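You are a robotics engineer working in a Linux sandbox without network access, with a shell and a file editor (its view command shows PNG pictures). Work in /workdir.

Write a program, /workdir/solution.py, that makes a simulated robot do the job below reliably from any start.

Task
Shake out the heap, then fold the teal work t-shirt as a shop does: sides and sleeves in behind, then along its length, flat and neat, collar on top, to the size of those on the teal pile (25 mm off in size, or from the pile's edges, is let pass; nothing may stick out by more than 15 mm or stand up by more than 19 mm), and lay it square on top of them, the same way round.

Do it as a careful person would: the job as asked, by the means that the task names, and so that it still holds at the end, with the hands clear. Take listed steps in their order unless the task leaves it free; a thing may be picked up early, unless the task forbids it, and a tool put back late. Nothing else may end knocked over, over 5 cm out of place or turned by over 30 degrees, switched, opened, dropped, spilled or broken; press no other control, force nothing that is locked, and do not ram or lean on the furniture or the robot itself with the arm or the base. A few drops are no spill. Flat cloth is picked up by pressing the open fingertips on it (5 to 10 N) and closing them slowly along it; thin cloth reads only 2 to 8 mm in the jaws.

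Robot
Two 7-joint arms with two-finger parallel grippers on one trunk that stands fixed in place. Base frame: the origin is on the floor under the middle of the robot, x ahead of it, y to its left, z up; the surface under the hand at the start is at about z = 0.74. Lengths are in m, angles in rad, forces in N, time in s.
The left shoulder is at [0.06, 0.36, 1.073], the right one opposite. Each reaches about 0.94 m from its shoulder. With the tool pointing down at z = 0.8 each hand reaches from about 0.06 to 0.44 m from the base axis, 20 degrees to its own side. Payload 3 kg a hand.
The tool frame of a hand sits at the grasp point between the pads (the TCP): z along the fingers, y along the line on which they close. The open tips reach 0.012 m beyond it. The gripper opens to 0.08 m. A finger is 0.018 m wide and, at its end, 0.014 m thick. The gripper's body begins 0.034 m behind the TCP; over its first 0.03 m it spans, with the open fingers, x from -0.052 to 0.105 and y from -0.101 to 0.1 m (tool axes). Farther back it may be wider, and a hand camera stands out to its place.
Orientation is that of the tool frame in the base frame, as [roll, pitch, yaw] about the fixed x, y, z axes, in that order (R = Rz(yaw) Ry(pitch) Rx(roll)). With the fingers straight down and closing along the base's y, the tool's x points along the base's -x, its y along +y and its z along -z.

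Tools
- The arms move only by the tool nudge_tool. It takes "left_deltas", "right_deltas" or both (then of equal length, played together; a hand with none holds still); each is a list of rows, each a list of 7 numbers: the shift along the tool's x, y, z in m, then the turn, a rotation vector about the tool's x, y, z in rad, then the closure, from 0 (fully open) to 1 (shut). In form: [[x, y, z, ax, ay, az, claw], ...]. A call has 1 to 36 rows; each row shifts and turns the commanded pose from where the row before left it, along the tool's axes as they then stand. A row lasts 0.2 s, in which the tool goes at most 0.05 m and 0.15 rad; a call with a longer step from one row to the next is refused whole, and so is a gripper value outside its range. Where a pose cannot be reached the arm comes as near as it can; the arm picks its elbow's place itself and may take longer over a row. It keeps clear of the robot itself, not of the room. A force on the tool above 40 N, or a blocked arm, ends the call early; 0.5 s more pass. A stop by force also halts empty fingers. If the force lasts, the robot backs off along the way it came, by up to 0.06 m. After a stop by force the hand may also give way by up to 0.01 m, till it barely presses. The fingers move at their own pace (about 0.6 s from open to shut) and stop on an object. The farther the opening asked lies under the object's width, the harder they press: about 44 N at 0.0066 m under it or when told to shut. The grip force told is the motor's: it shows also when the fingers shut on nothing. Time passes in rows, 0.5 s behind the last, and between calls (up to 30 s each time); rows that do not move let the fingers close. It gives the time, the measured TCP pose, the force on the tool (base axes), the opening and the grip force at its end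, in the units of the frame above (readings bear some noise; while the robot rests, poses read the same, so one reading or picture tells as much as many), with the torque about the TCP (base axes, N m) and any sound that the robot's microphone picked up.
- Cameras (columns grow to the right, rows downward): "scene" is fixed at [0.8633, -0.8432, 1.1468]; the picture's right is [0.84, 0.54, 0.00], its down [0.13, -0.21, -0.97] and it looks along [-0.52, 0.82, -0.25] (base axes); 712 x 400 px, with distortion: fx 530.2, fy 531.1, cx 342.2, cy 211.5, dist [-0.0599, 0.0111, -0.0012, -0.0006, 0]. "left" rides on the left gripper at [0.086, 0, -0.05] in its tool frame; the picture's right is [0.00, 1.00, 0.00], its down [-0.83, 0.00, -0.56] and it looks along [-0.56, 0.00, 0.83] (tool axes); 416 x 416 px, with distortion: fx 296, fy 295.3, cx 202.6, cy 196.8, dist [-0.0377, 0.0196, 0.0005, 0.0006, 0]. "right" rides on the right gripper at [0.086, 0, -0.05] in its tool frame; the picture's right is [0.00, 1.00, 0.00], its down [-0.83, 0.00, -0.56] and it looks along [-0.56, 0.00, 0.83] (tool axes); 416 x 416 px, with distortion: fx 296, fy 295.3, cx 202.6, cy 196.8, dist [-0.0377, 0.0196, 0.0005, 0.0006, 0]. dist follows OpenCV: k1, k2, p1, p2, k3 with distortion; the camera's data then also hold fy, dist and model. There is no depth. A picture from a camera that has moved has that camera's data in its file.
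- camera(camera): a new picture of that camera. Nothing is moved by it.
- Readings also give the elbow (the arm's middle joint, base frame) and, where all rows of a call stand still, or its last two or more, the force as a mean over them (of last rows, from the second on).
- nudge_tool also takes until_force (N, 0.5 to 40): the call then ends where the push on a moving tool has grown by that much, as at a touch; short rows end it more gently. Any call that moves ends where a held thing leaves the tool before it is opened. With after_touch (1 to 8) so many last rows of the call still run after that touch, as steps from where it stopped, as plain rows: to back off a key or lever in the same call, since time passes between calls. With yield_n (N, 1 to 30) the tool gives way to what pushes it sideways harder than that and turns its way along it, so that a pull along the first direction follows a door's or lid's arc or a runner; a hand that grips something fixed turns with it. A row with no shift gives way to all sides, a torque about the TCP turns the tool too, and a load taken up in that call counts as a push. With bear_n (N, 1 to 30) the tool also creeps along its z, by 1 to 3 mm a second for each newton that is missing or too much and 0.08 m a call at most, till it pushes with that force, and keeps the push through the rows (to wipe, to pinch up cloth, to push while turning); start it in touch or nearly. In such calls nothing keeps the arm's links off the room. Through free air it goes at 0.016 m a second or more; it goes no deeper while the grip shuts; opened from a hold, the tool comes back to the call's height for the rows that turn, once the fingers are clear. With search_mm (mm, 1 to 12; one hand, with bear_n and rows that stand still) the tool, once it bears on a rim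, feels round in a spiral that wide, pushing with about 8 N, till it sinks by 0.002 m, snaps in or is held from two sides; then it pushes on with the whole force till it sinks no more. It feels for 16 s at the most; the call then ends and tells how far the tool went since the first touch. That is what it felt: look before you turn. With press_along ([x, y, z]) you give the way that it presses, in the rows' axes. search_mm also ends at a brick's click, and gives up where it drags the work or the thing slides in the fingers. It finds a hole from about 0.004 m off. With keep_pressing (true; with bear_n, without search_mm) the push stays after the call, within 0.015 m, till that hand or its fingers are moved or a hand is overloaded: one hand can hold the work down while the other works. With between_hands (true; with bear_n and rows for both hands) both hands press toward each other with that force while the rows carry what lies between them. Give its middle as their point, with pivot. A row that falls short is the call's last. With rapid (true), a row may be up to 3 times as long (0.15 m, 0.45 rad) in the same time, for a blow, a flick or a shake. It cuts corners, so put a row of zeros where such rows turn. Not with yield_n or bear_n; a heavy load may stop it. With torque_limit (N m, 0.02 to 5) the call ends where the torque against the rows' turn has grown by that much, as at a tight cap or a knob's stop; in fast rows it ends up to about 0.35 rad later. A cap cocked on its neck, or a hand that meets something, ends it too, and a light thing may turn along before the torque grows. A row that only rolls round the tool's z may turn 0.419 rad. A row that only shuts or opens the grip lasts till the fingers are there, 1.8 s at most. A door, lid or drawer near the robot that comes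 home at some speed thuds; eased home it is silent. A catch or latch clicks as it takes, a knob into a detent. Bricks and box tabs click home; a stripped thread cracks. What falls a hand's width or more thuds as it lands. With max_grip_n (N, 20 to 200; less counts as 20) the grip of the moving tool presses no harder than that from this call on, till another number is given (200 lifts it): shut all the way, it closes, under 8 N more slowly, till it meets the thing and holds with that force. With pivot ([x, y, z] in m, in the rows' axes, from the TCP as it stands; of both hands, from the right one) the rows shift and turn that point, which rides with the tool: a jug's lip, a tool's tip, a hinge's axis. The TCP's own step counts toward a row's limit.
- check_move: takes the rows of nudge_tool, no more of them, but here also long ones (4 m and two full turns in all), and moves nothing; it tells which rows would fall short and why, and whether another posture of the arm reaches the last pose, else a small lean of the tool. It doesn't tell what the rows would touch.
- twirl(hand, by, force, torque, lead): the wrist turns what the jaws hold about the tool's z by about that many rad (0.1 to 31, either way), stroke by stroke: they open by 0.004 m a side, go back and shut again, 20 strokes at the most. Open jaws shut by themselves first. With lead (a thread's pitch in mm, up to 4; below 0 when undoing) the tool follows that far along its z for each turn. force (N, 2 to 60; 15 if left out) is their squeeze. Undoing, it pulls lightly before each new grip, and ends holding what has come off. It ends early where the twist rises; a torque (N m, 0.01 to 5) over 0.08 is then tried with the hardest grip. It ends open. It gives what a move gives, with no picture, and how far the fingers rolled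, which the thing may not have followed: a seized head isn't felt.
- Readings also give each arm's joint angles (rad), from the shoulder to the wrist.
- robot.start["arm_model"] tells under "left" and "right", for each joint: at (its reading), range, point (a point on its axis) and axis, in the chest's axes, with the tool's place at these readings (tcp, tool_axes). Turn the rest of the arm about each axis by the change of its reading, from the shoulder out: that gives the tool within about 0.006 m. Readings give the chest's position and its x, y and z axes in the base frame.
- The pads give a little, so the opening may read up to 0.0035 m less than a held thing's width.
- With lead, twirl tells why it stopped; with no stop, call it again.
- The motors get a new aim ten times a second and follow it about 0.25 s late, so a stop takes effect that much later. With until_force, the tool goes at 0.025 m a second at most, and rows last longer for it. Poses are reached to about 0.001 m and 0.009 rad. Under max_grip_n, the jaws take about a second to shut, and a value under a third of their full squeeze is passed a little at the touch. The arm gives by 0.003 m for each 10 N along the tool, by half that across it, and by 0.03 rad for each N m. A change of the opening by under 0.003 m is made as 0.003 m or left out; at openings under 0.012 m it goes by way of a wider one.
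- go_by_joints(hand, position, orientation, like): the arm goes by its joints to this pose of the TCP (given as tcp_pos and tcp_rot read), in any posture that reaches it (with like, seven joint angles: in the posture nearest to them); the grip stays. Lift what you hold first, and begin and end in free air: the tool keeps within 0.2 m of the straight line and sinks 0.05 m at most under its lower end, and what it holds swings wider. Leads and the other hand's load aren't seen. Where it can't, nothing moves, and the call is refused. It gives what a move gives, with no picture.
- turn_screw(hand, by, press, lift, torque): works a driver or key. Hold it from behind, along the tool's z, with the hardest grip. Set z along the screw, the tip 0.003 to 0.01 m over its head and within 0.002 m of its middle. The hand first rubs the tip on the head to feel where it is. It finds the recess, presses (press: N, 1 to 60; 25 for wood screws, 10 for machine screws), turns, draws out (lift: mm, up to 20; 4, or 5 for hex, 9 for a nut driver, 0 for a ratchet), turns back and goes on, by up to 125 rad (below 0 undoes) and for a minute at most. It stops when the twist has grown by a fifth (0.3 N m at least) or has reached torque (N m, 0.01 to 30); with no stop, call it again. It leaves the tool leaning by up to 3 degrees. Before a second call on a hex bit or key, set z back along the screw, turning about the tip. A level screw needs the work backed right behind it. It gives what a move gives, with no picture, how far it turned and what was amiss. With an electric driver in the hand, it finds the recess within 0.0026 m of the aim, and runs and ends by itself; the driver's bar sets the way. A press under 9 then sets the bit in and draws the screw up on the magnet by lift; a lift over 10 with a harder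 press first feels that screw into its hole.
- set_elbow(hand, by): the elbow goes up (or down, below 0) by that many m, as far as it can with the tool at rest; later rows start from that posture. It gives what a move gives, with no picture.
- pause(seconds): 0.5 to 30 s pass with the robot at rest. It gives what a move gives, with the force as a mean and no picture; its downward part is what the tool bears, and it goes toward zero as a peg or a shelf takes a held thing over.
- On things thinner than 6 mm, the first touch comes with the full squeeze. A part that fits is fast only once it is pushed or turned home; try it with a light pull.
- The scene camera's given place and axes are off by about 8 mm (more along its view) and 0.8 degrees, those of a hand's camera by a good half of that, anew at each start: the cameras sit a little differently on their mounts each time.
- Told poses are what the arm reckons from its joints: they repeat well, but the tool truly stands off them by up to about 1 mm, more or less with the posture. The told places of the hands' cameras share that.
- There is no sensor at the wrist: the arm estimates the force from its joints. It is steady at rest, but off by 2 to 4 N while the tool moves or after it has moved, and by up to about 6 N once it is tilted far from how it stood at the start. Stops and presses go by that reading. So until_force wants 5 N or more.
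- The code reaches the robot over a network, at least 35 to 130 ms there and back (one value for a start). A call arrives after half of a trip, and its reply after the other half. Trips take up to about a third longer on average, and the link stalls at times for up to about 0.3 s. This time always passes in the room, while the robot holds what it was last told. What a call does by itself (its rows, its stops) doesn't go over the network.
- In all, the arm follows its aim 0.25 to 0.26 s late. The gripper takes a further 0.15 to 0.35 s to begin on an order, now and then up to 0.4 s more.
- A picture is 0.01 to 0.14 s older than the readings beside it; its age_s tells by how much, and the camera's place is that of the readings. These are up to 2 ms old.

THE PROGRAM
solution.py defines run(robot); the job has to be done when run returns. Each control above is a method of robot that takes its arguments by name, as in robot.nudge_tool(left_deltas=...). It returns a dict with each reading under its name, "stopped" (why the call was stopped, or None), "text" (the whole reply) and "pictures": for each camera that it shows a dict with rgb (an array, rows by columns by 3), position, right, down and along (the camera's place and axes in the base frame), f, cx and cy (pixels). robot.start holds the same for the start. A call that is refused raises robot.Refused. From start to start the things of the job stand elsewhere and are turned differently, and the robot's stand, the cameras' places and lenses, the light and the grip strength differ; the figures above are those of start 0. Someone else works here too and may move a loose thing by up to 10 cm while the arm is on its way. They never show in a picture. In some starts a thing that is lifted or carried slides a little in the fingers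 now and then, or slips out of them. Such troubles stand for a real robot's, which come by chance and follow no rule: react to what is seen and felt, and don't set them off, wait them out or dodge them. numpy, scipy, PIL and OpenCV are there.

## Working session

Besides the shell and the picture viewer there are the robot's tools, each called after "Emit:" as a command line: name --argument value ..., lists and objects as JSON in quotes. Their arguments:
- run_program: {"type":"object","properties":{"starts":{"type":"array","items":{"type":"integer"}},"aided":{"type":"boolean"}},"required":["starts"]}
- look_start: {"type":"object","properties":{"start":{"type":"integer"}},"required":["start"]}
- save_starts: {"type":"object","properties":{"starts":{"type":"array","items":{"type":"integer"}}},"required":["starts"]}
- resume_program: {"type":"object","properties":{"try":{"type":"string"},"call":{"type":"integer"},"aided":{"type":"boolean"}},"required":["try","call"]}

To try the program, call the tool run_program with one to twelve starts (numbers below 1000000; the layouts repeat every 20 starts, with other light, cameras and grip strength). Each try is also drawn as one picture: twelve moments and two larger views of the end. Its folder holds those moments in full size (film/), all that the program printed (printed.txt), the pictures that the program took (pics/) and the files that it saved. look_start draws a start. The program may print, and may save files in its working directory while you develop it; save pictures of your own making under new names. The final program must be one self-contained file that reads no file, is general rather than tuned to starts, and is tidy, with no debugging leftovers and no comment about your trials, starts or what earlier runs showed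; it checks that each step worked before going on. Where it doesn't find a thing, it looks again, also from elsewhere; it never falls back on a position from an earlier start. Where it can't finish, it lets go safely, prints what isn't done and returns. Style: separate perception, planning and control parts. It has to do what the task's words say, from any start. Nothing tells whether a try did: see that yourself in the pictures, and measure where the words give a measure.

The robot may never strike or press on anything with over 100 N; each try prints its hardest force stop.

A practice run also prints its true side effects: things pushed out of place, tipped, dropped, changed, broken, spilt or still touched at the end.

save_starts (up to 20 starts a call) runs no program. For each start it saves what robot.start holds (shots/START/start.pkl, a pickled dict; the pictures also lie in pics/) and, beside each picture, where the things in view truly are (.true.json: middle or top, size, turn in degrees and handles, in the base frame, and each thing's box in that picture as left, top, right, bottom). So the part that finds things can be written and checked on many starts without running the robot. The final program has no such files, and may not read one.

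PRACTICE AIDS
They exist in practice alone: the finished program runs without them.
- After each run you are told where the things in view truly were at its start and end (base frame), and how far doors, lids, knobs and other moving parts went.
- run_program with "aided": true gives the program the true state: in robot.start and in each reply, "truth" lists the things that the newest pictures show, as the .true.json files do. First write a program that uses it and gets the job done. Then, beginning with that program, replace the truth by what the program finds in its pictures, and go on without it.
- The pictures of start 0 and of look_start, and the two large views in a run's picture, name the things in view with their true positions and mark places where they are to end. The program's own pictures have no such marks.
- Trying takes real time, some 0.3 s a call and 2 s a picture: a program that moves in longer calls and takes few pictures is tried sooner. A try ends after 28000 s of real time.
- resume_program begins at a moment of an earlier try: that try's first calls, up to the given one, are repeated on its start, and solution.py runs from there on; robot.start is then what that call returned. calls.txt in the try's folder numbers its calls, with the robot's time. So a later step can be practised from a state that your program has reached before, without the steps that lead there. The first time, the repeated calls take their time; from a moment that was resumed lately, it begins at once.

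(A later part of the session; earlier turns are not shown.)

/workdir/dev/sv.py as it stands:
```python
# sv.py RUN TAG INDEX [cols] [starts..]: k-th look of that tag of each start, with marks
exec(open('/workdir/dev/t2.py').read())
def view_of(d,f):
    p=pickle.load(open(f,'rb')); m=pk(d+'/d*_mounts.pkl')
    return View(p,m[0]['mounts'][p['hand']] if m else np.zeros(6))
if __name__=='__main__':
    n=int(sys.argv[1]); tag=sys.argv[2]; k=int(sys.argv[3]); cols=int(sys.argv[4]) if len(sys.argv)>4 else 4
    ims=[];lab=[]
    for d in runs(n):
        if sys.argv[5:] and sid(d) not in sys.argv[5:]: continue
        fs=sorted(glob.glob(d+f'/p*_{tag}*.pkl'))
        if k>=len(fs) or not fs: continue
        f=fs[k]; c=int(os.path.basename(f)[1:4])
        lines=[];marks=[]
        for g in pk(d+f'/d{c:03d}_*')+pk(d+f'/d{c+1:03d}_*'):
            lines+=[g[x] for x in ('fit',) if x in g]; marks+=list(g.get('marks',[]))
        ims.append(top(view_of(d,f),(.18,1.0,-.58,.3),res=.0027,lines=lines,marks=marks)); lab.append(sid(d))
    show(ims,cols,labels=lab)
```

```bash
cd /workdir; K=grip,dump python3 dev/r5.py 38 -1 2>&1 | cut -c1-220; cat dev/st.py
```

```text
82 {'dump': '0.100', 'grip': '0.060'}
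   0 L [138, 138, 146, 148] R [141, 137, 151, 159] near -176 far 174 h [24. 37. 41.] top 40 [[144, 109], [126, -94], [72, -61], [81, 17]]
      bulge off near end far level bump [ 16.  19.  -0. -12.  -2.  24.  17.] ['something sticks out']
   1 L [140, 140, 148, 154] R [141, 139, 151, 157] near -178 far 174 h [23. 30. 31.] top 34 [[143, 109], [126, -94], [72, -61], [81, 17]]
      bulge off near end far level bump [ 16.  17.   2. -12.  -2.  23.   8.] ['something sticks out']
   2 L [140, 140, 148, 150] R [143, 139, 151, 159] near -178 far 174 h [24. 31. 32.] top 34 [[143, 109], [126, -94], [72, -61], [81, 17]]
      bulge off near end far level bump [ 16.  19.   2. -12.  -2.  24.   8.] ['something sticks out']
   bare 0.0
85 {'dump': '0.100', 'grip': '0.060'}
   0 L [138, 138, 140, 142] R [139, 135, 143, 133] near -174 far 190 h [24. 37. 42.] top 43 [[126, 89], [117, -82], [95, -51], [84, 59]]
      bulge off near end far level bump [ 3.  2. -3. -3. 13. 24. 18.] []
   1 L [136, 138, 140, 142] R [139, 135, 143, 131] near -174 far 190 h [23. 32. 34.] top 36 [[127, 88], [117, -82], [95, -51], [84, 59]]
      bulge off near end far level bump [  3.   4.  -3. -11.  13.  23.  11.] []
87 {'dump': '0.040', 'grip': '0.060'}
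   0 L [128, 130, 132, 132] R [135, 137, 149, 135] near -170 far 190 h [25. 43. 45.] top 46 [[128, 65], [124, -112], [90, -58], [88, 48]]
      bulge off near end far level bump [ 9.  8. -7. -7. 13. 25. 20.] ['something stands up']
   1 L [126, 130, 132, 132] R [135, 135, 153, 133] near -174 far 190 h [25. 36. 38.] top 38 [[130, 65], [123, -112], [90, -58], [89, 49]]
      bulge off near end far level bump [13. 10. -3. -7. 13. 25. 13.] []
   2 L [130, 130, 132, 134] R [135, 137, 149, 135] near -172 far 190 h [24. 36. 37.] top 38 [[130, 65], [123, -112], [90, -58], [89, 49]]
      bulge off near end far level bump [11. 10. -5. -9. 13. 24. 12.] []
89 {'dump': '0.100', 'grip': '0.060'}
   0 L [120, 130, 138, 146] R [129, 127, 137, 119] near -176 far 186 h [27. 46. 53.] top 48 [[133, 108], [114, -102], [83, -75], [43, 8]]
      bulge off near end far level bump [  5.  10.  -1. -17.   9.  27.  27.] ['something stands up']
   1 L [120, 132, 138, 144] R [129, 125, 135, 119] near -174 far 186 h [28. 47. 52.] top 48 [[133, 108], [113, -102], [83, -75], [43, 8]]
      bulge off near end far level bump [  3.   9.  -3. -19.   9.  28.  24.] ['something stands up']
   2 L [120, 130, 138, 144] R [131, 127, 137, 119] near -176 far 186 h [27. 47. 53.] top 48 [[133, 108], [113, -102], [83, -75], [43, 8]]
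      bulge off near end far level bump [  3.   9.  -1. -19.   9.  27.  26.] ['something stands up']
   bare 0.0
90 {'dump': '0.040', 'grip': '0.045'}
   0 L [130, 134, 132, 132] R [127, 135, 139, 141] near -176 far 184 h [26. 43. 44.] top 46 [[139, 79], [118, -98], [83, -77], [72, 33]]
      bulge off near end far level bump [  1.   6.   0. -14.   8.  26.  18.] []
   1 L [140, 136, 136, 134] R [129, 137, 139, 141] near -178 far 184 h [22. 32. 34.] top 36 [[138, 79], [118, -98], [83, -76], [73, 33]]
      bulge off near end far level bump [  3.   5.   2. -20.   8.  22.  11.] []
91 {'dump': '0.040', 'grip': '0.060'}
   0 L [130, 134, 146, 150] R [125, 127, 121, 121] near -172 far 194 h [25. 41. 44.] top 48 [[121, 109], [135, -74], [101, -88], [84, 25]]
      bulge off near end far level bump [ 11.  14.  -5. -15.  17.  25.  19.] ['something stands up']
   1 L [136, 138, 148, 152] R [129, 129, 121, 121] near -176 far 196 h [24. 33. 33.] top 36 [[120, 109], [135, -74], [101, -88], [84, 25]]
      bulge off near end far level bump [ 12.  14.  -1. -21.  19.  24.   9.] []
93 {'dump': '0.040', 'grip': '0.060'}
   0 L [122, 140, 164, 164] R [135, 133, 139, 147] near -174 far 182 h [26. 41. 42.] top 43 [[124, 89], [113, -91], [86, -120], [148, 81]]
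      bulge off near end far level bump [32. 26. -2. -6.  6. 26. 16.] ["its sides are off the pile's edges", 'something sticks out']
   bare 0.0
94 {'dump': '0.040', 'grip': '0.045'}
   0 L [126, 134, 142, 148] R [133, 127, 145, 141] near -174 far 188 h [26. 42. 49.] top 47 [[135, 157], [126, -106], [88, -91], [88, 64]]
      bulge off near end far level bump [13. 14. -2. -2. 12. 26. 23.] ['something stands up']
   1 L [134, 140, 148, 148] R [131, 127, 147, 143] near -174 far 188 h [26. 33. 35.] top 33 [[134, 159], [126, -106], [88, -91], [88, 64]]
      bulge off near end far level bump [19. 10. -2. -2. 12. 26.  9.] ['something sticks out']
   2 L [132, 140, 146, 148] R [133, 127, 147, 143] near -174 far 188 h [25. 32. 34.] top 33 [[134, 159], [126, -106], [88, -91], [88, 64]]
      bulge off near end far level bump [17. 14. -2.  0. 12. 25.  9.] ['something sticks out']
   bare 0.0
95 {'dump': '0.100', 'grip': '0.045'}
   0 L [144, 142, 146, 150] R [129, 127, 145, 129] near -168 far 192 h [26. 41. 44.] top 45 [[150, 94], [127, -85], [102, -107], [73, 33]]
      bulge off near end far level bump [ 10.  10.  -8. -10.  16.  26.  17.] []
   1 L [142, 144, 148, 154] R [129, 127, 145, 129] near -170 far 192 h [25. 32. 34.] top 36 [[152, 93], [127, -84], [102, -107], [73, 35]]
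      bulge off near end far level bump [12. 10. -6. -6. 16. 25.  9.] []
97 {'dump': '0.100', 'grip': '0.045'}
   0 L [134, 140, 148, 156] R [135, 135, 145, 129] near -176 far 190 h [24. 43. 49.] top 44 [[111, 128], [115, -104], [97, -56], [54, 18]]
      bulge off near end far level bump [12. 11. -1. -3. 13. 24. 25.] ['something stands up']
   1 L [138, 144, 152, 156] R [137, 139, 147, 133] near -178 far 190 h [23. 32. 33.] top 35 [[113, 129], [113, -106], [97, -56], [54, 18]]
      bulge off near end far level bump [  8.  15.   1. -17.  13.  23.  10.] []
98 {'dump': '0.100', 'grip': '0.060'}
   0 L [142, 140, 138, 132] R [123, 127, 135, 133] near -170 far 180 h [25. 55. 57.] top 58 [[127, 113], [126, -98], [94, -59], [63, 58]]
      bulge off near end far level bump [  5.  12.  -5. -13.   5.  25.  32.] ['something stands up']
   1 L [144, 140, 138, 140] R [123, 127, 141, 139] near -170 far 180 h [24. 42. 44.] top 42 [[127, 115], [125, -96], [94, -57], [62, 57]]
      bulge off near end far level bump [ 4. 12. -5. -7.  5. 24. 20.] ['something stands up']
   2 L [144, 142, 140, 142] R [123, 127, 139, 139] near -170 far 180 h [25. 38. 41.] top 40 [[126, 115], [125, -96], [94, -57], [62, 57]]
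      bulge off near end far level bump [ 4. 12. -5. -5.  5. 25. 16.] []
99 {'dump': '0.100', 'grip': '0.045'}
   0 L [130, 136, 142, 140] R [139, 137, 135, 143] near -172 far 186 h [24. 45. 50.] top 57 [[126, 113], [130, -117], [90, -84], [99, 40]]
      bulge off near end far level bump [ 8.  7. -5. -9.  9. 24. 25.] ['something stands up']
   1 L [132, 136, 144, 142] R [143, 137, 137, 145] near -172 far 186 h [24. 36. 38.] top 45 [[127, 111], [127, -119], [89, -84], [99, 40]]
      bulge off near end far level bump [  4.   7.  -5. -11.   9.  24.  14.] []
   2 L [134, 140, 144, 146] R [143, 137, 139, 145] near -172 far 184 h [23. 34. 35.] top 39 [[128, 109], [127, -119], [89, -84], [99, 40]]
      bulge off near end far level bump [ 8.  9. -5. -5.  7. 23. 12.] []
# stereo height maps
exec(open('/workdir/dev/sv.py').read().split("if __name__")[0])
def sweep(views,fr,vr,ur,zs,res=.002,win=4):
    Vv,Uu=np.meshgrid(np.arange(*vr,res),np.arange(*ur,res),indexing='ij'); P=fr.point(Vv,Uu); C=[]
    G=[]
    for v in views:
        g=np.log(v.rgb.astype(np.float32).mean(2)+6); G.append(cv2.GaussianBlur(g,(0,0),.6))
    B=lambda a,s:cv2.GaussianBlur(a,(0,0),s)
    for z in zs:
        I=[v.sample(g,at_height(P,z)) for v,g in zip(views,G)]; I=[i-B(i,5) for i in I]; I=[i/np.sqrt(B(i*i,win)+1e-5) for i in I]
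        C.append(np.mean([B(I[a]*I[b],win) for a in range(len(I)) for b in range(a)],0))
    C=1-np.array(C); S=np.zeros_like(C)
    from scipy.ndimage import grey_erosion
    pen=-np.minimum(abs(np.arange(-12,13))*.05,.6)[:,None]
    for ax in (1,2):
        for sg in (1,-1):
            c=np.moveaxis(C,ax,0)[::sg]; L=c[0]; o=[L]
            for k in range(1,len(c)):
                m=L.min(0); L=c[k]+np.minimum(grey_erosion(L,structure=pen,mode='nearest'),m+.9)-m; o.append(L)
            S+=np.moveaxis(np.array(o)[::sg],0,ax)
    H=zs[S.argmin(0)]; H=cv2.medianBlur(H.astype(np.float32),5)
    pts=np.dstack([P,H]); rgb=views[-1].sample(views[-1].rgb,pts); cl=np.all([v.sample(v.cloth,pts)>.5 for v in views],0)
    return H,rgb,cl
def paint(H,cl,lo,hi):
    im=cv2.applyColorMap(np.clip((H-lo)/(hi-lo)*255,0,255).astype(np.uint8),cv2.COLORMAP_TURBO)[...,::-1].copy(); im[~cl]//=4; return im
def bright(im):
    g=im.astype(float); sel=g[...,1]>g[...,0]*1.25; m=np.median(g[...,1][sel]) if sel.any() else 100
    return np.clip(g*125/m,0,255).astype(np.uint8)
def true_pile(d):
    for f in sorted(glob.glob(d+'/p*.pkl'))[::-1]:
        t=[q for q in pickle.load(open(f,'rb'))['truth'] or [] if 'folded' in q['name']]
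        if t: q=max(t,key=lambda q:q['centre'][2]); return Rectangle(q['centre'][:2],rad(q['yaw']+90),.372,.286)
if __name__=='__main__':
    n=int(sys.argv[1]); ims=[];lab=[]
    for d in runs(n):
        if sys.argv[2:] and sid(d) not in sys.argv[2:]: continue
        R=sorted(glob.glob(d+'/p*_dev_stereo_right.pkl'))[-4:-1]
        if not R: continue
        p=true_pile(d); H,rgb,cl=sweep([view_of(d,f) for f in R],p,(-.22,.22),(-.19,.19),np.arange(.775,.845,.001))
        inner=np.zeros_like(cl); inner[32:-32,38:-38]=1
        print(sid(d),'top pct 10/50/90/99.5',(np.percentile(H[inner&cl],[10,50,90,99.5])-.788)*1000)
        for im in (bright(rgb),paint(H,cl,.788,.838)):
            im=cv2.resize(im,None,fx=1.5,fy=1.5); cv2.rectangle(im,(int(47*.75),int(34*.75)),(int(333*.75),int(406*.75)),(255,255,255),1); ims.append(im); lab.append(sid(d))
    show(ims,6,labels=lab)
```

View /workdir/dev/v.png

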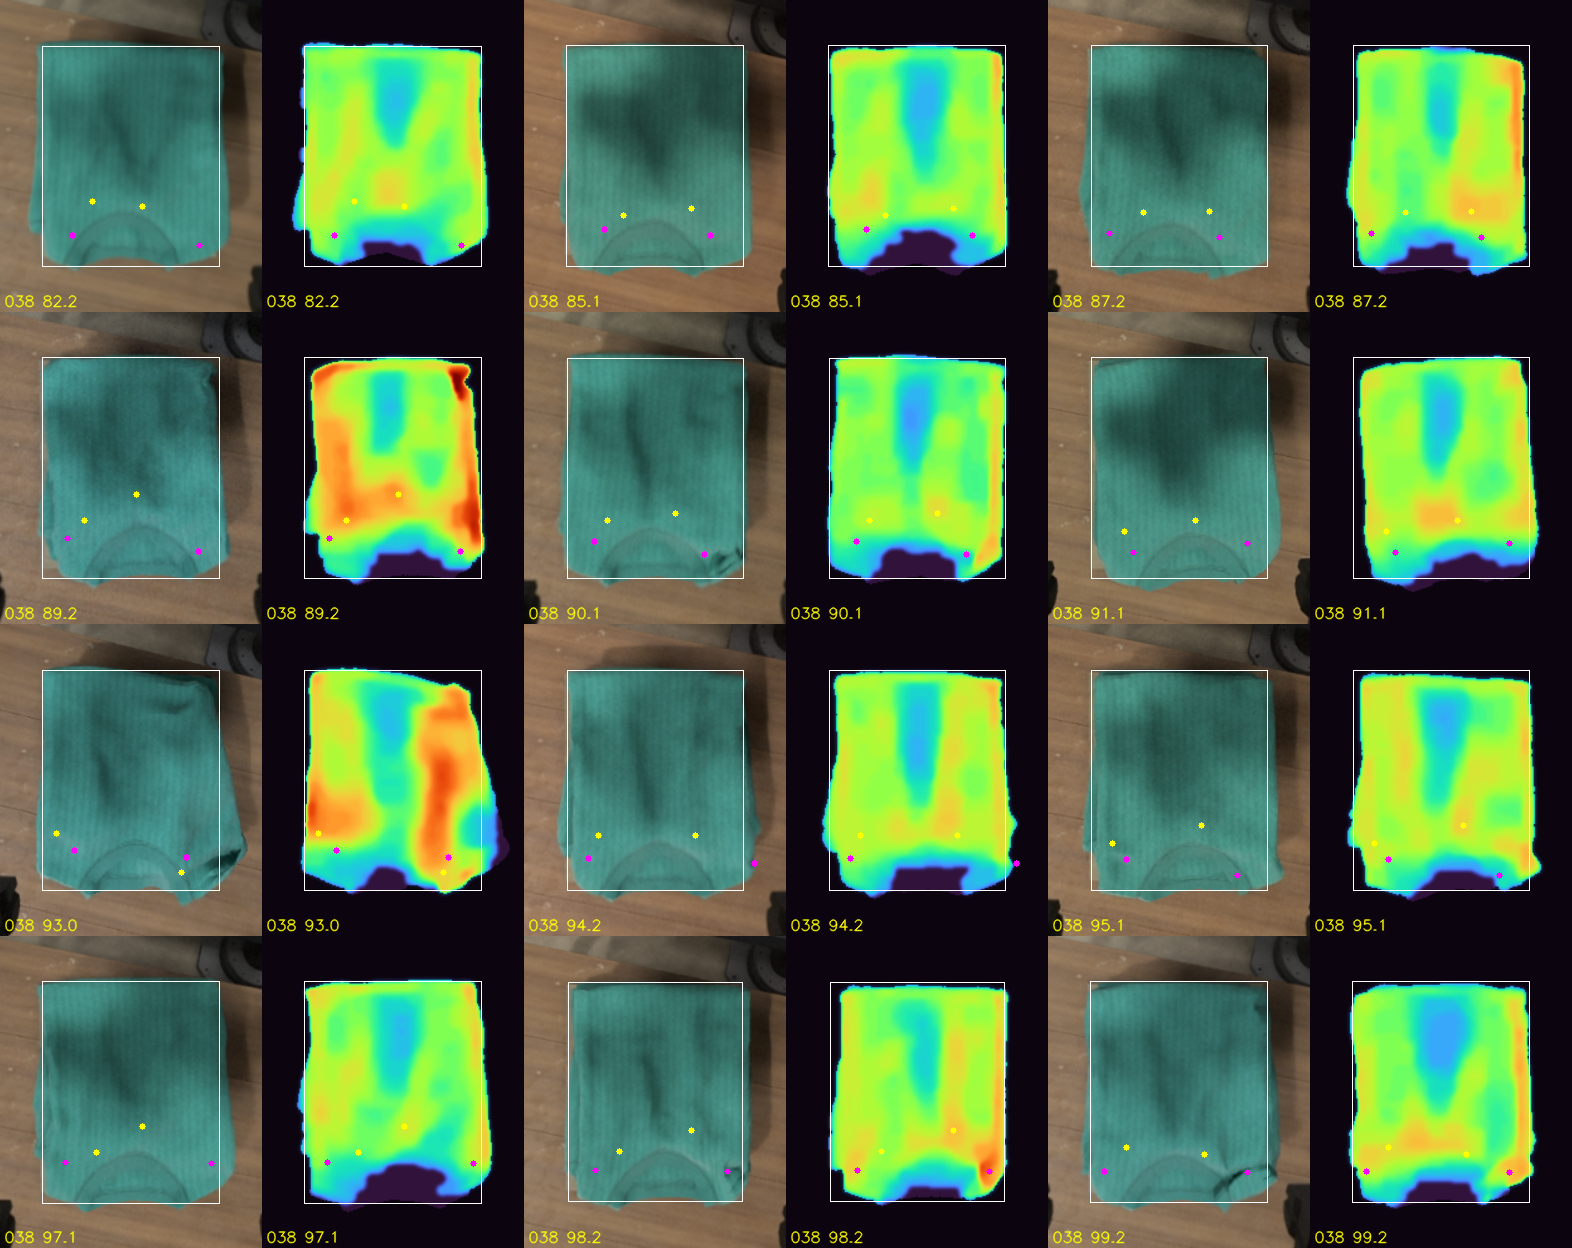

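```bash
cd /workdir; sed -n 324,372p runs/038_start89/log.txt | cut -c1-200; echo ------; grep -A34 "\* packet" runs/038_start93/log.txt | cut -c1-200 | sed -n 10,40p; for d in runs/038_*; do echo $d; grep -A2 "let_go<turn_onto" $d/log.txt | tail -2 | cut -c1-150; done
```

```text
    l p=[ 0.317 -0.384  0.938] F=[-0.4, 0.8, 0.4] w=0.0497 q=[0.9, 0.7, 0.3, 1.6, -0.3, 0.3, 0.1] 
    r p=[ 0.393 -0.525  0.974] F=[1.3, -1.5, 0.7] w=0.0569 q=[1.9, 0.5, -2.3, 2.7, 0.3, 0.9, -2.1]
    NOTE left hand out of reach, approached as far as the arm can: row 1 (row 1: the arm would meet the other arm; short by 0.048 m and 0.14 rad)
#125 look_at_pile<inspect t=314.5 real=2488  
    l p=[ 0.318 -0.374  0.944] F=[-0.4, 0.9, 1.2] w=0.0497 q=[0.9, 0.7, 0.4, 1.7, -0.3, 0.3, 0.1] 
    r p=[ 0.409 -0.512  0.991] F=[1.0, -2.1, -0.3] w=0.0599 q=[1.9, 0.5, -2.3, 2.6, 0.2, 1.0, -1.8]
    NOTE left hand out of reach, approached as far as the arm can: row 1 (row 1: the arm would meet the other arm; short by 0.039 m and 0.122 rad)
#126 look_at_pile<inspect t=317.1 real=2490  
    l p=[ 0.383 -0.001  1.185] F=[-0.8, -0.5, 0.6] w=0.0497 q=[0.5, -0.3, 0.3, 2.0, 0.1, 1.3, 0.1] 
    r p=[ 0.553 -0.391  1.147] F=[0.3, -1.9, 1.9] w=0.0779 q=[1.1, 0.6, -1.3, 1.5, 0.1, 2.0, -0.6]
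  * SHORT left 0.121 [ 0.4    0.1    1.25  -0.653  0.    -0.     0.375]
  * TROUBLE the left hand did not get to its place
  * FAULTS [the shirt does not lie folded on the pile]
#127 look_at_pile<inspect t=318.5 real=2491  
    l p=[0.4  0.1  1.25] F=[0.6, -0.5, -0.1] w=0.0497 q=[0.5, -0.4, 0.2, 2.0, 0.1, 1.5, -0.1] 
    r p=[ 0.552 -0.393  1.146] F=[0.9, -0.3, 1.9] w=0.0779 q=[1.1, 0.6, -1.3, 1.6, 0.1, 2.0, -0.6]
#128 camera right {'own_corners': [[0.59, -0.325, 0.796], [0.612, -0.535, 0.803], [0.577, -0.515, 0.812], [0.521, -0.441, 0.796]], 'neck': [0.645, -0.412, 0.79], 'top_z': 0.833, 'lies_open': 0.28}
#129 look_at_pile<inspect t=319.9 real=2493  
    l p=[0.4  0.1  1.25] F=[0.2, -0.3, 0.4] w=0.0497 q=[0.5, -0.4, 0.2, 2.0, 0.1, 1.5, -0.1] 
    r p=[ 0.571 -0.489  1.137] F=[0.5, -1.4, 1.1] w=0.0779 q=[0.6, 0.7, -1.2, 1.3, 0.3, 2.1, -0.8]
#130 camera right {'own_corners': [[0.59, -0.325, 0.796], [0.612, -0.535, 0.803], [0.577, -0.515, 0.812], [0.521, -0.441, 0.796]], 'neck': [0.645, -0.412, 0.79], 'top_z': 0.833, 'lies_open': 0.28}
#131 look_at_pile<inspect t=322.1 real=2496  
    l p=[0.4   0.101 1.25 ] F=[0.5, -0.9, -0.4] w=0.0497 q=[0.5, -0.4, 0.2, 2.0, 0.1, 1.5, -0.1] 
    r p=[ 0.459 -0.548  1.143] F=[1.0, -0.8, 1.6] w=0.0779 q=[1.3, 0.4, -1.8, 1.9, 0.2, 1.8, -0.9]
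#132 camera right {'own_corners': [[0.59, -0.325, 0.796], [0.612, -0.535, 0.803], [0.577, -0.515, 0.812], [0.521, -0.441, 0.796]], 'neck': [0.645, -0.412, 0.79], 'top_z': 0.833, 'lies_open': 0.28}
#133 look_at_pile<inspect t=323.7 real=2499  
    l p=[0.4   0.099 1.25 ] F=[-1.0, 0.1, 0.2] w=0.0497 q=[0.5, -0.4, 0.2, 2.0, 0.1, 1.5, -0.1] 
    r p=[ 0.427 -0.382  1.144] F=[-0.5, -0.9, 1.1] w=0.0779 q=[1.8, 1.0, -2.1, 2.2, 0.4, 1.7, -0.8]
#134 camera right {'own_corners': [[0.59, -0.325, 0.796], [0.612, -0.535, 0.803], [0.577, -0.515, 0.812], [0.521, -0.441, 0.796]], 'neck': [0.645, -0.412, 0.79], 'top_z': 0.833, 'lies_open': 0.28}
#135 look_at_pile<inspect t=325.8 real=2501  
    l p=[0.4   0.099 1.25 ] F=[-0.5, 0.8, 0.8] w=0.0497 q=[0.5, -0.4, 0.2, 2.0, 0.1, 1.5, -0.1] 
    r p=[ 0.426 -0.468  1.164] F=[1.0, -2.1, 1.2] w=0.0779 q=[1.7, 0.8, -2.2, 2.2, 0.3, 1.7, -0.9]
#136 camera right {'own_corners': [[0.59, -0.325, 0.796], [0.612, -0.535, 0.803], [0.577, -0.515, 0.812], [0.521, -0.441, 0.796]], 'neck': [0.645, -0.412, 0.79], 'top_z': 0.833, 'lies_open': 0.28}
  * unwind right [1.656, 0.759, -2.182, 2.152, 0.330, 1.710, -0.935]
#137 unwind<inspect t=333.2 real=2511  
    r p=[ 0.427 -0.468  1.164] F=[1.0, -1.9, 0.5] w=0.0779 q=[-0.2, -0.4, 0.0, 2.2, -0.1, 1.6, -0.4]
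  * laid [120, 136, 146, 130, 124, 120] 0.085
#138 pinch<clear_board t=335.5 real=2516  
    r p=[ 0.451 -0.459  0.83 ] F=[0.3, -2.1, 2.5] w=0.0499 q=[-0.2, 0.1, -0.0, 2.7, 0.0, 0.3, 0.0]
#139 touch_down<pinch t=336.9 real=2528  
    r p=[ 0.45  -0.459  0.826] F=[1.5, -1.4, 2.5] w=0.0499 q=[-0.2, 0.1, -0.0, 2.7, 0.0, 0.3, 0.0]
#140 touch_down<pinch t=338.4 real=2543  
    r p=[ 0.451 -0.459  0.821] F=[1.1, -0.2, 2.2] w=0.0499 q=[-0.2, 0.1, -0.0, 2.7, 0.0, 0.3, 0.0]
#141 touch_down<pinch t=339.8 real=2561  
    r p=[ 0.45  -0.459  0.816] F=[1.2, -0.1, 1.2] w=0.0499 q=[-0.2, 0.2, -0.0, 2.7, 0.0, 0.3, 0.0]
#142 touch_down<pinch t=341.3 real=2579  
    r p=[ 0.45  -0.458  0.812] F=[1.0, -0.7, 3.2] w=0.0499 q=[-0.2, 0.2, -0.0, 2.7, 0.0, 0.3, 0.0]
#143 touch_down<pinch t=342.7 real=2598  
    r p=[ 0.45  -0.459  0.809] F=[0.9, -0.3, 4.6] w=0.0499 q=[-0.2, 0.2, 0.0, 2.7, 0.0, 0.3, -0.0]
------
    r p=[ 0.58  -0.209  0.761] F=[-0.7, 0.8, 6.6] w=0.0067 q=[0.0, 0.6, 0.2, 2.2, -0.3, 0.4, -1.2]
#116 carry<turn_onto_pile t=290.2 real=2359  
    l p=[ 0.688 -0.33   1.18 ] F=[0.0, 0.3, 0.1] w=0.0033 q=[0.9, 1.1, -0.3, 0.5, -0.8, 0.4, -0.2] 
    r p=[ 0.728 -0.494  1.179] F=[1.6, 2.1, -0.3] w=0.0059 q=[0.8, 0.1, -1.1, 2.0, 2.0, 0.6, -3.6]
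#117 carry<turn_onto_pile t=295.5 real=2452  
    l p=[ 0.317 -0.422  0.822] F=[-0.4, -1.7, 2.4] w=0.003 q=[1.1, 1.0, 0.2, 1.4, -0.3, 0.1, 0.1] 
    r p=[ 0.354 -0.589  0.824] F=[1.9, 2.7, 1.8] w=0.0056 q=[0.8, 0.4, -1.2, 2.7, 1.0, 0.4, -3.2]
#118 let_go<turn_onto_pile t=297.9 real=2479  
    l p=[ 0.316 -0.423  0.921] F=[0.0, -1.3, 0.2] w=0.0503 q=[1.1, 0.8, 0.2, 1.5, -0.3, 0.3, 0.1] 
    r p=[ 0.355 -0.589  0.925] F=[-0.5, -0.1, -3.0] w=0.0503 q=[1.4, 0.6, -1.9, 2.7, 0.8, 0.8, -3.0]
#119 look_at_pile<inspect t=299.9 real=2481  
    l p=[ 0.317 -0.42   0.923] F=[-0.7, -0.3, 1.9] w=0.0503 q=[1.1, 0.8, 0.2, 1.5, -0.3, 0.3, 0.1] 
    r p=[ 0.37  -0.574  0.941] F=[-0.6, -0.1, -1.1] w=0.0533 q=[1.4, 0.7, -1.9, 2.7, 0.8, 0.9, -2.9]
    NOTE left hand out of reach, approached as far as the arm can: row 1 (row 1: the arm would meet the other arm; short by 0.045 m and 0.07 rad)
#120 look_at_pile<inspect t=300.6 real=2482  
    l p=[ 0.316 -0.421  0.923] F=[-0.6, -0.4, 2.5] w=0.0503 q=[1.1, 0.8, 0.2, 1.5, -0.3, 0.3, 0.1] 
    r p=[ 0.386 -0.561  0.959] F=[0.8, 0.1, -2.8] w=0.0533 q=[1.4, 0.8, -1.9, 2.6, 0.7, 1.0, -2.6]
    NOTE left hand out of reach, approached as far as the arm can: row 1 (row 1: the arm would meet the other arm; short by 0.05 m and 0.122 rad)
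#121 look_at_pile<inspect t=301.9 real=2483  
    l p=[ 0.318 -0.411  0.929] F=[-0.1, -0.9, 2.4] w=0.0503 q=[1.1, 0.8, 0.2, 1.5, -0.2, 0.3, 0.1] 
    r p=[ 0.39  -0.556  0.964] F=[-0.3, -0.3, -1.9] w=0.0573 q=[1.4, 0.8, -1.9, 2.6, 0.7, 1.0, -2.6]
    NOTE left hand out of reach, approached as far as the arm can: row 1 (row 1: the arm would meet the other arm; short by 0.039 m and 0.122 rad)
    NOTE right hand out of reach, approached as far as the arm can: row 1 (row 1: the arm would meet the other arm; short by 0.019 m and 0.087 rad)
#122 look_at_pile<inspect t=304.1 real=2485  
    l p=[ 0.334 -0.312  0.991] F=[0.2, -0.5, 0.3] w=0.0503 q=[0.6, 0.6, 0.7, 1.7, -0.5, 0.6, 0.4] 
    r p=[ 0.446 -0.501  1.028] F=[-0.9, 0.3, -1.0] w=0.0644 q=[1.6, 0.7, -1.9, 2.4, 0.4, 1.3, -1.8]
runs/038_start82
    l p=[ 0.315 -0.384  0.921] F=[0.8, -1.2, -1.0] w=0.0498 q=[1.0, 0.7, 0.2, 1.6, -0.2, 0.2, -0.0] 
    r p=[ 0.349 -0.558  0.922] F=[-0.3, -0.6, -0.5] w=0.0498 q=[-0.7, -0.3, 0.1, 2.9, 0.1, 0.6, -2.4]
runs/038_start85
    l p=[ 0.304 -0.399  0.923] F=[0.6, 1.5, -0.2] w=0.05 q=[1.0, 0.8, 0.2, 1.6, -0.4, 0.2, 0.2] 
    r p=[ 0.347 -0.565  0.921] F=[-1.4, 0.1, 0.3] w=0.05 q=[-0.5, -0.3, -0.1, 2.9, -0.0, 0.6, -2.4]
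runs/038_start87
    l p=[ 0.306 -0.399  0.919] F=[-3.0, 1.0, 0.6] w=0.0496 q=[1.1, 0.8, 0.2, 1.6, -0.2, 0.2, -0.0] 
    r p=[ 0.336 -0.553  0.923] F=[-1.1, 0.1, -0.5] w=0.0496 q=[-0.4, -0.4, -0.3, 2.9, -0.2, 0.6, -2.3]
runs/038_start89
    l p=[ 0.313 -0.407  0.923] F=[0.4, 1.3, -0.3] w=0.0497 q=[1.0, 0.8, 0.3, 1.5, -0.4, 0.2, 0.1] 
    r p=[ 0.346 -0.565  0.922] F=[0.2, -0.1, 1.4] w=0.0499 q=[1.9, 0.4, -2.4, 2.8, 0.4, 0.7, -2.7]
runs/038_start90
    l p=[ 0.303 -0.383  0.921] F=[-2.4, 0.3, 0.1] w=0.0499 q=[1.1, 0.7, 0.2, 1.7, -0.2, 0.2, 0.0] 
    r p=[ 0.345 -0.578  0.922] F=[-0.4, -1.9, 0.8] w=0.0499 q=[-0.5, -0.3, -0.2, 2.8, -0.1, 0.6, -2.4]
runs/038_start91
    l p=[ 0.31  -0.402  0.923] F=[0.6, 0.5, 0.4] w=0.0504 q=[1.1, 0.8, 0.2, 1.6, -0.1, 0.2, -0.1] 
    r p=[ 0.343 -0.555  0.921] F=[0.0, 0.1, 1.2] w=0.0504 q=[-2.7, 0.7, 1.9, 2.8, -0.9, 0.9, -1.7]
runs/038_start93
    l p=[ 0.316 -0.423  0.921] F=[0.0, -1.3, 0.2] w=0.0503 q=[1.1, 0.8, 0.2, 1.5, -0.3, 0.3, 0.1] 
    r p=[ 0.355 -0.589  0.925] F=[-0.5, -0.1, -3.0] w=0.0503 q=[1.4, 0.6, -1.9, 2.7, 0.8, 0.8, -3.0]
runs/038_start94
    l p=[ 0.339 -0.382  0.921] F=[0.0, 1.8, -2.6] w=0.0502 q=[1.1, 0.7, 0.2, 1.6, 0.0, 0.2, -0.2] 
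    r p=[ 0.379 -0.575  0.921] F=[1.2, -0.2, -0.4] w=0.0499 q=[-2.6, 0.5, 2.0, 2.7, -0.7, 0.8, -1.9]
runs/038_start95
    l p=[ 0.31  -0.372  0.923] F=[-0.3, -2.0, -0.8] w=0.05 q=[1.1, 0.7, 0.2, 1.7, -0.1, 0.1, -0.1] 
    r p=[ 0.349 -0.57   0.922] F=[0.7, 1.3, -0.7] w=0.0503 q=[-0.5, -0.3, -0.2, 2.8, -0.1, 0.6, -2.3]
runs/038_start97
    l p=[ 0.306 -0.383  0.921] F=[0.6, 0.6, -1.3] w=0.05 q=[1.0, 0.7, 0.2, 1.7, -0.2, 0.2, -0.0] 
    r p=[ 0.343 -0.576  0.924] F=[0.7, -0.4, -1.0] w=0.0497 q=[-0.6, -0.3, -0.0, 2.8, -0.0, 0.6, -2.4]
runs/038_start98
    l p=[ 0.306 -0.394  0.921] F=[0.1, -3.0, 1.1] w=0.0497 q=[1.1, 0.7, 0.2, 1.6, -0.2, 0.2, -0.0] 
    r p=[ 0.34  -0.566  0.921] F=[1.1, 1.9, 0.8] w=0.0497 q=[-0.4, -0.3, -0.3, 2.9, -0.2, 0.6, -2.3]
runs/038_start99
    l p=[ 0.312 -0.38   0.921] F=[1.3, -0.3, -1.2] w=0.0503 q=[1.0, 0.7, 0.2, 1.7, -0.2, 0.2, -0.1] 
    r p=[ 0.35  -0.579  0.923] F=[0.2, 0.2, -0.6] w=0.0494 q=[-0.6, -0.3, -0.0, 2.8, -0.0, 0.6, -2.4]
```

```bash
cd /workdir; python3 dev/r7.py 38 2>&1 | cut -c1-200
```

```text
== 82 {'dump': '0.100', 'grip': '0.060'}
 strip L [155, 148, 145, 143, 144, 146, 145, 143, 143, 143, 141, 141] 
 strip R [130, 133, 136, 137, 140, 143, 146, 147, 145, 143, 141, 139]
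 laid  L [140, 140, 138, 138, 140, 144, 146, 148, 150, 150, 144, 96]  raised [140, 140, 138, 138, 140, 144, 146, 148, 150, 150, 144, 96]
 laid  R [145, 143, 149, 147, 139, 151, 145, 153, 159, 161, 133, 121]  raised [145, 143, 145, 143, 139, 145, 145, 153, 159, 161, 133, 121]
== 85 {'dump': '0.100', 'grip': '0.060'}
 strip L [148, 144, 140, 140, 142, 141, 142, 140, 138, 135, 135, 135] 
 strip R [134, 135, 138, 138, 140, 140, 141, 142, 140, 135, 136, 135]
 laid  L [134, 136, 136, 136, 138, 138, 140, 140, 142, 142, 142, 122]  raised [134, 136, 136, 136, 138, 138, 140, 140, 142, 142, 142, 122]
 laid  R [139, 139, 137, 137, 135, 133, 139, 143, 141, 131, 131, 125]  raised [139, 139, 137, 137, 135, 133, 139, 143, 141, 131, 131, 125]
== 87 {'dump': '0.040', 'grip': '0.060'}
 strip L [144, 137, 134, 135, 135, 135, 136, 137, 137, 136, 129, 126] 
 strip R [124, 129, 129, 131, 134, 137, 137, 136, 135, 133, 135, 127]
 laid  L [126, 132, 132, 130, 130, 130, 130, 132, 132, 132, 134, 134]  raised [126, 132, 132, 130, 130, 130, 130, 132, 132, 132, 134, 134]
 laid  R [135, 135, 133, 133, 137, 143, 147, 151, 149, 137, 133, 131]  raised [135, 135, 133, 133, 137, 143, 147, 151, 149, 137, 133, 131]
== 89 {'dump': '0.100', 'grip': '0.060'}
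 strip L [142, 140, 138, 137, 137, 138, 139, 139, 138, 135, 134, 133] 
 strip R [124, 126, 129, 133, 136, 138, 139, 138, 137, 135, 134, 133]
 laid  L [122, 126, 128, 128, 132, 134, 136, 138, 140, 144, 144, 118]  raised [122, 126, 128, 128, 132, 134, 136, 138, 140, 144, 144, 116]
 laid  R [129, 131, 131, 129, 127, 123, 131, 139, 143, 141, 119, 109]  raised [129, 131, 131, 129, 127, 123, 131, 139, 143, 141, 119, 109]
== 90 {'dump': '0.040', 'grip': '0.045'}
 strip L [138, 137, 136, 136, 136, 137, 137, 136, 136, 134, 132, 125] 
 strip R [127, 130, 131, 133, 135, 136, 137, 137, 135, 131, 133, 130]
 laid  L [140, 140, 140, 140, 138, 138, 136, 136, 136, 134, 134, 110]  raised [140, 140, 140, 140, 138, 138, 136, 136, 136, 134, 134, 110]
 laid  R [131, 129, 129, 133, 137, 141, 137, 139, 143, 141, 141, 131]  raised [131, 129, 129, 133, 137, 141, 137, 139, 143, 141, 141, 131]
== 91 {'dump': '0.040', 'grip': '0.060'}
 strip L [140, 139, 138, 137, 138, 139, 138, 137, 136, 132, 128, 126] 
 strip R [128, 131, 130, 135, 137, 139, 138, 137, 135, 133, 130, 123]
 laid  L [126, 136, 136, 138, 142, 144, 146, 150, 152, 154, 148, 138]  raised [126, 136, 136, 138, 142, 144, 146, 150, 152, 154, 148, 0]
 laid  R [125, 129, 131, 129, 127, 125, 123, 121, 121, 123, 117, 111]  raised [125, 129, 131, 129, 127, 125, 123, 121, 121, 123, 117, 111]
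== 93 {'dump': '0.040', 'grip': '0.060'}
 strip L [141, 143, 141, 140, 140, 139, 137, 136, 134, 131, 131, 129] 
 strip R [127, 127, 132, 132, 135, 138, 138, 138, 136, 133, 128, 128]
 laid  L [104, 122, 132, 136, 144, 154, 162, 168, 174, 184, 168, 118]  raised [104, 122, 132, 136, 144, 154, 162, 164, 164, 164, 154, 118]
 laid  R [133, 135, 133, 133, 133, 139, 137, 139, 141, 145, 147, 109]  raised [133, 135, 133, 133, 133, 139, 137, 139, 141, 145, 147, 109]
== 94 {'dump': '0.040', 'grip': '0.045'}
 strip L [138, 140, 139, 139, 140, 140, 139, 139, 138, 136, 135, 136] 
 strip R [128, 128, 130, 133, 138, 141, 140, 139, 137, 135, 138, 136]
 laid  L [134, 132, 134, 138, 140, 142, 146, 152, 158, 148, 152, 132]  raised [134, 132, 134, 138, 140, 142, 146, 152, 158, 148, 152, 132]
 laid  R [133, 131, 129, 129, 129, 137, 141, 149, 151, 149, 125, 119]  raised [133, 131, 129, 129, 129, 137, 141, 149, 151, 149, 125, 119]
== 95 {'dump': '0.100', 'grip': '0.045'}
 strip L [132, 134, 133, 134, 137, 140, 139, 139, 139, 137, 133, 131] 
 strip R [131, 132, 134, 138, 140, 139, 138, 139, 138, 136, 135, 127]
 laid  L [142, 142, 144, 144, 144, 146, 148, 148, 148, 146, 158, 132]  raised [142, 142, 144, 144, 144, 146, 148, 148, 148, 146, 158, 132]
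 laid  R [129, 129, 129, 129, 127, 133, 139, 147, 149, 149, 123, 121]  raised [129, 129, 129, 129, 127, 133, 139, 147, 149, 149, 123, 121]
== 97 {'dump': '0.100', 'grip': '0.045'}
 strip L [142, 140, 140, 140, 143, 141, 142, 142, 140, 139, 137, 131] 
 strip R [125, 130, 130, 133, 139, 141, 144, 143, 138, 134, 140, 136]
 laid  L [132, 138, 144, 144, 146, 148, 150, 152, 156, 156, 150, 120]  raised [132, 138, 144, 144, 146, 148, 150, 152, 156, 156, 150, 114]
 laid  R [141, 135, 133, 135, 143, 149, 153, 145, 147, 137, 131, 133]  raised [141, 135, 133, 135, 143, 149, 153, 145, 147, 137, 131, 129]
== 98 {'dump': '0.100', 'grip': '0.060'}
 strip L [140, 142, 142, 140, 141, 141, 139, 138, 137, 134, 134, 135] 
 strip R [118, 123, 126, 130, 135, 139, 140, 141, 138, 133, 133, 126]
 laid  L [144, 142, 142, 140, 142, 140, 140, 140, 140, 142, 136, 114]  raised [144, 142, 142, 140, 142, 140, 140, 140, 140, 142, 136, 114]
 laid  R [123, 121, 121, 121, 129, 129, 135, 139, 141, 139, 117, 109]  raised [123, 121, 121, 121, 129, 129, 135, 139, 141, 139, 117, 109]
== 99 {'dump': '0.100', 'grip': '0.045'}
 strip L [139, 140, 138, 139, 141, 143, 143, 143, 142, 140, 139, 136] 
 strip R [128, 132, 132, 137, 140, 142, 142, 142, 141, 139, 139, 138]
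 laid  L [134, 138, 138, 138, 140, 142, 142, 144, 150, 146, 144, 106]  raised [134, 138, 138, 138, 140, 142, 142, 144, 150, 146, 144, 96]
 laid  R [139, 145, 145, 141, 137, 137, 133, 141, 145, 147, 135, 127]  raised [139, 145, 145, 141, 137, 137, 133, 141, 145, 147, 135, 127]
```

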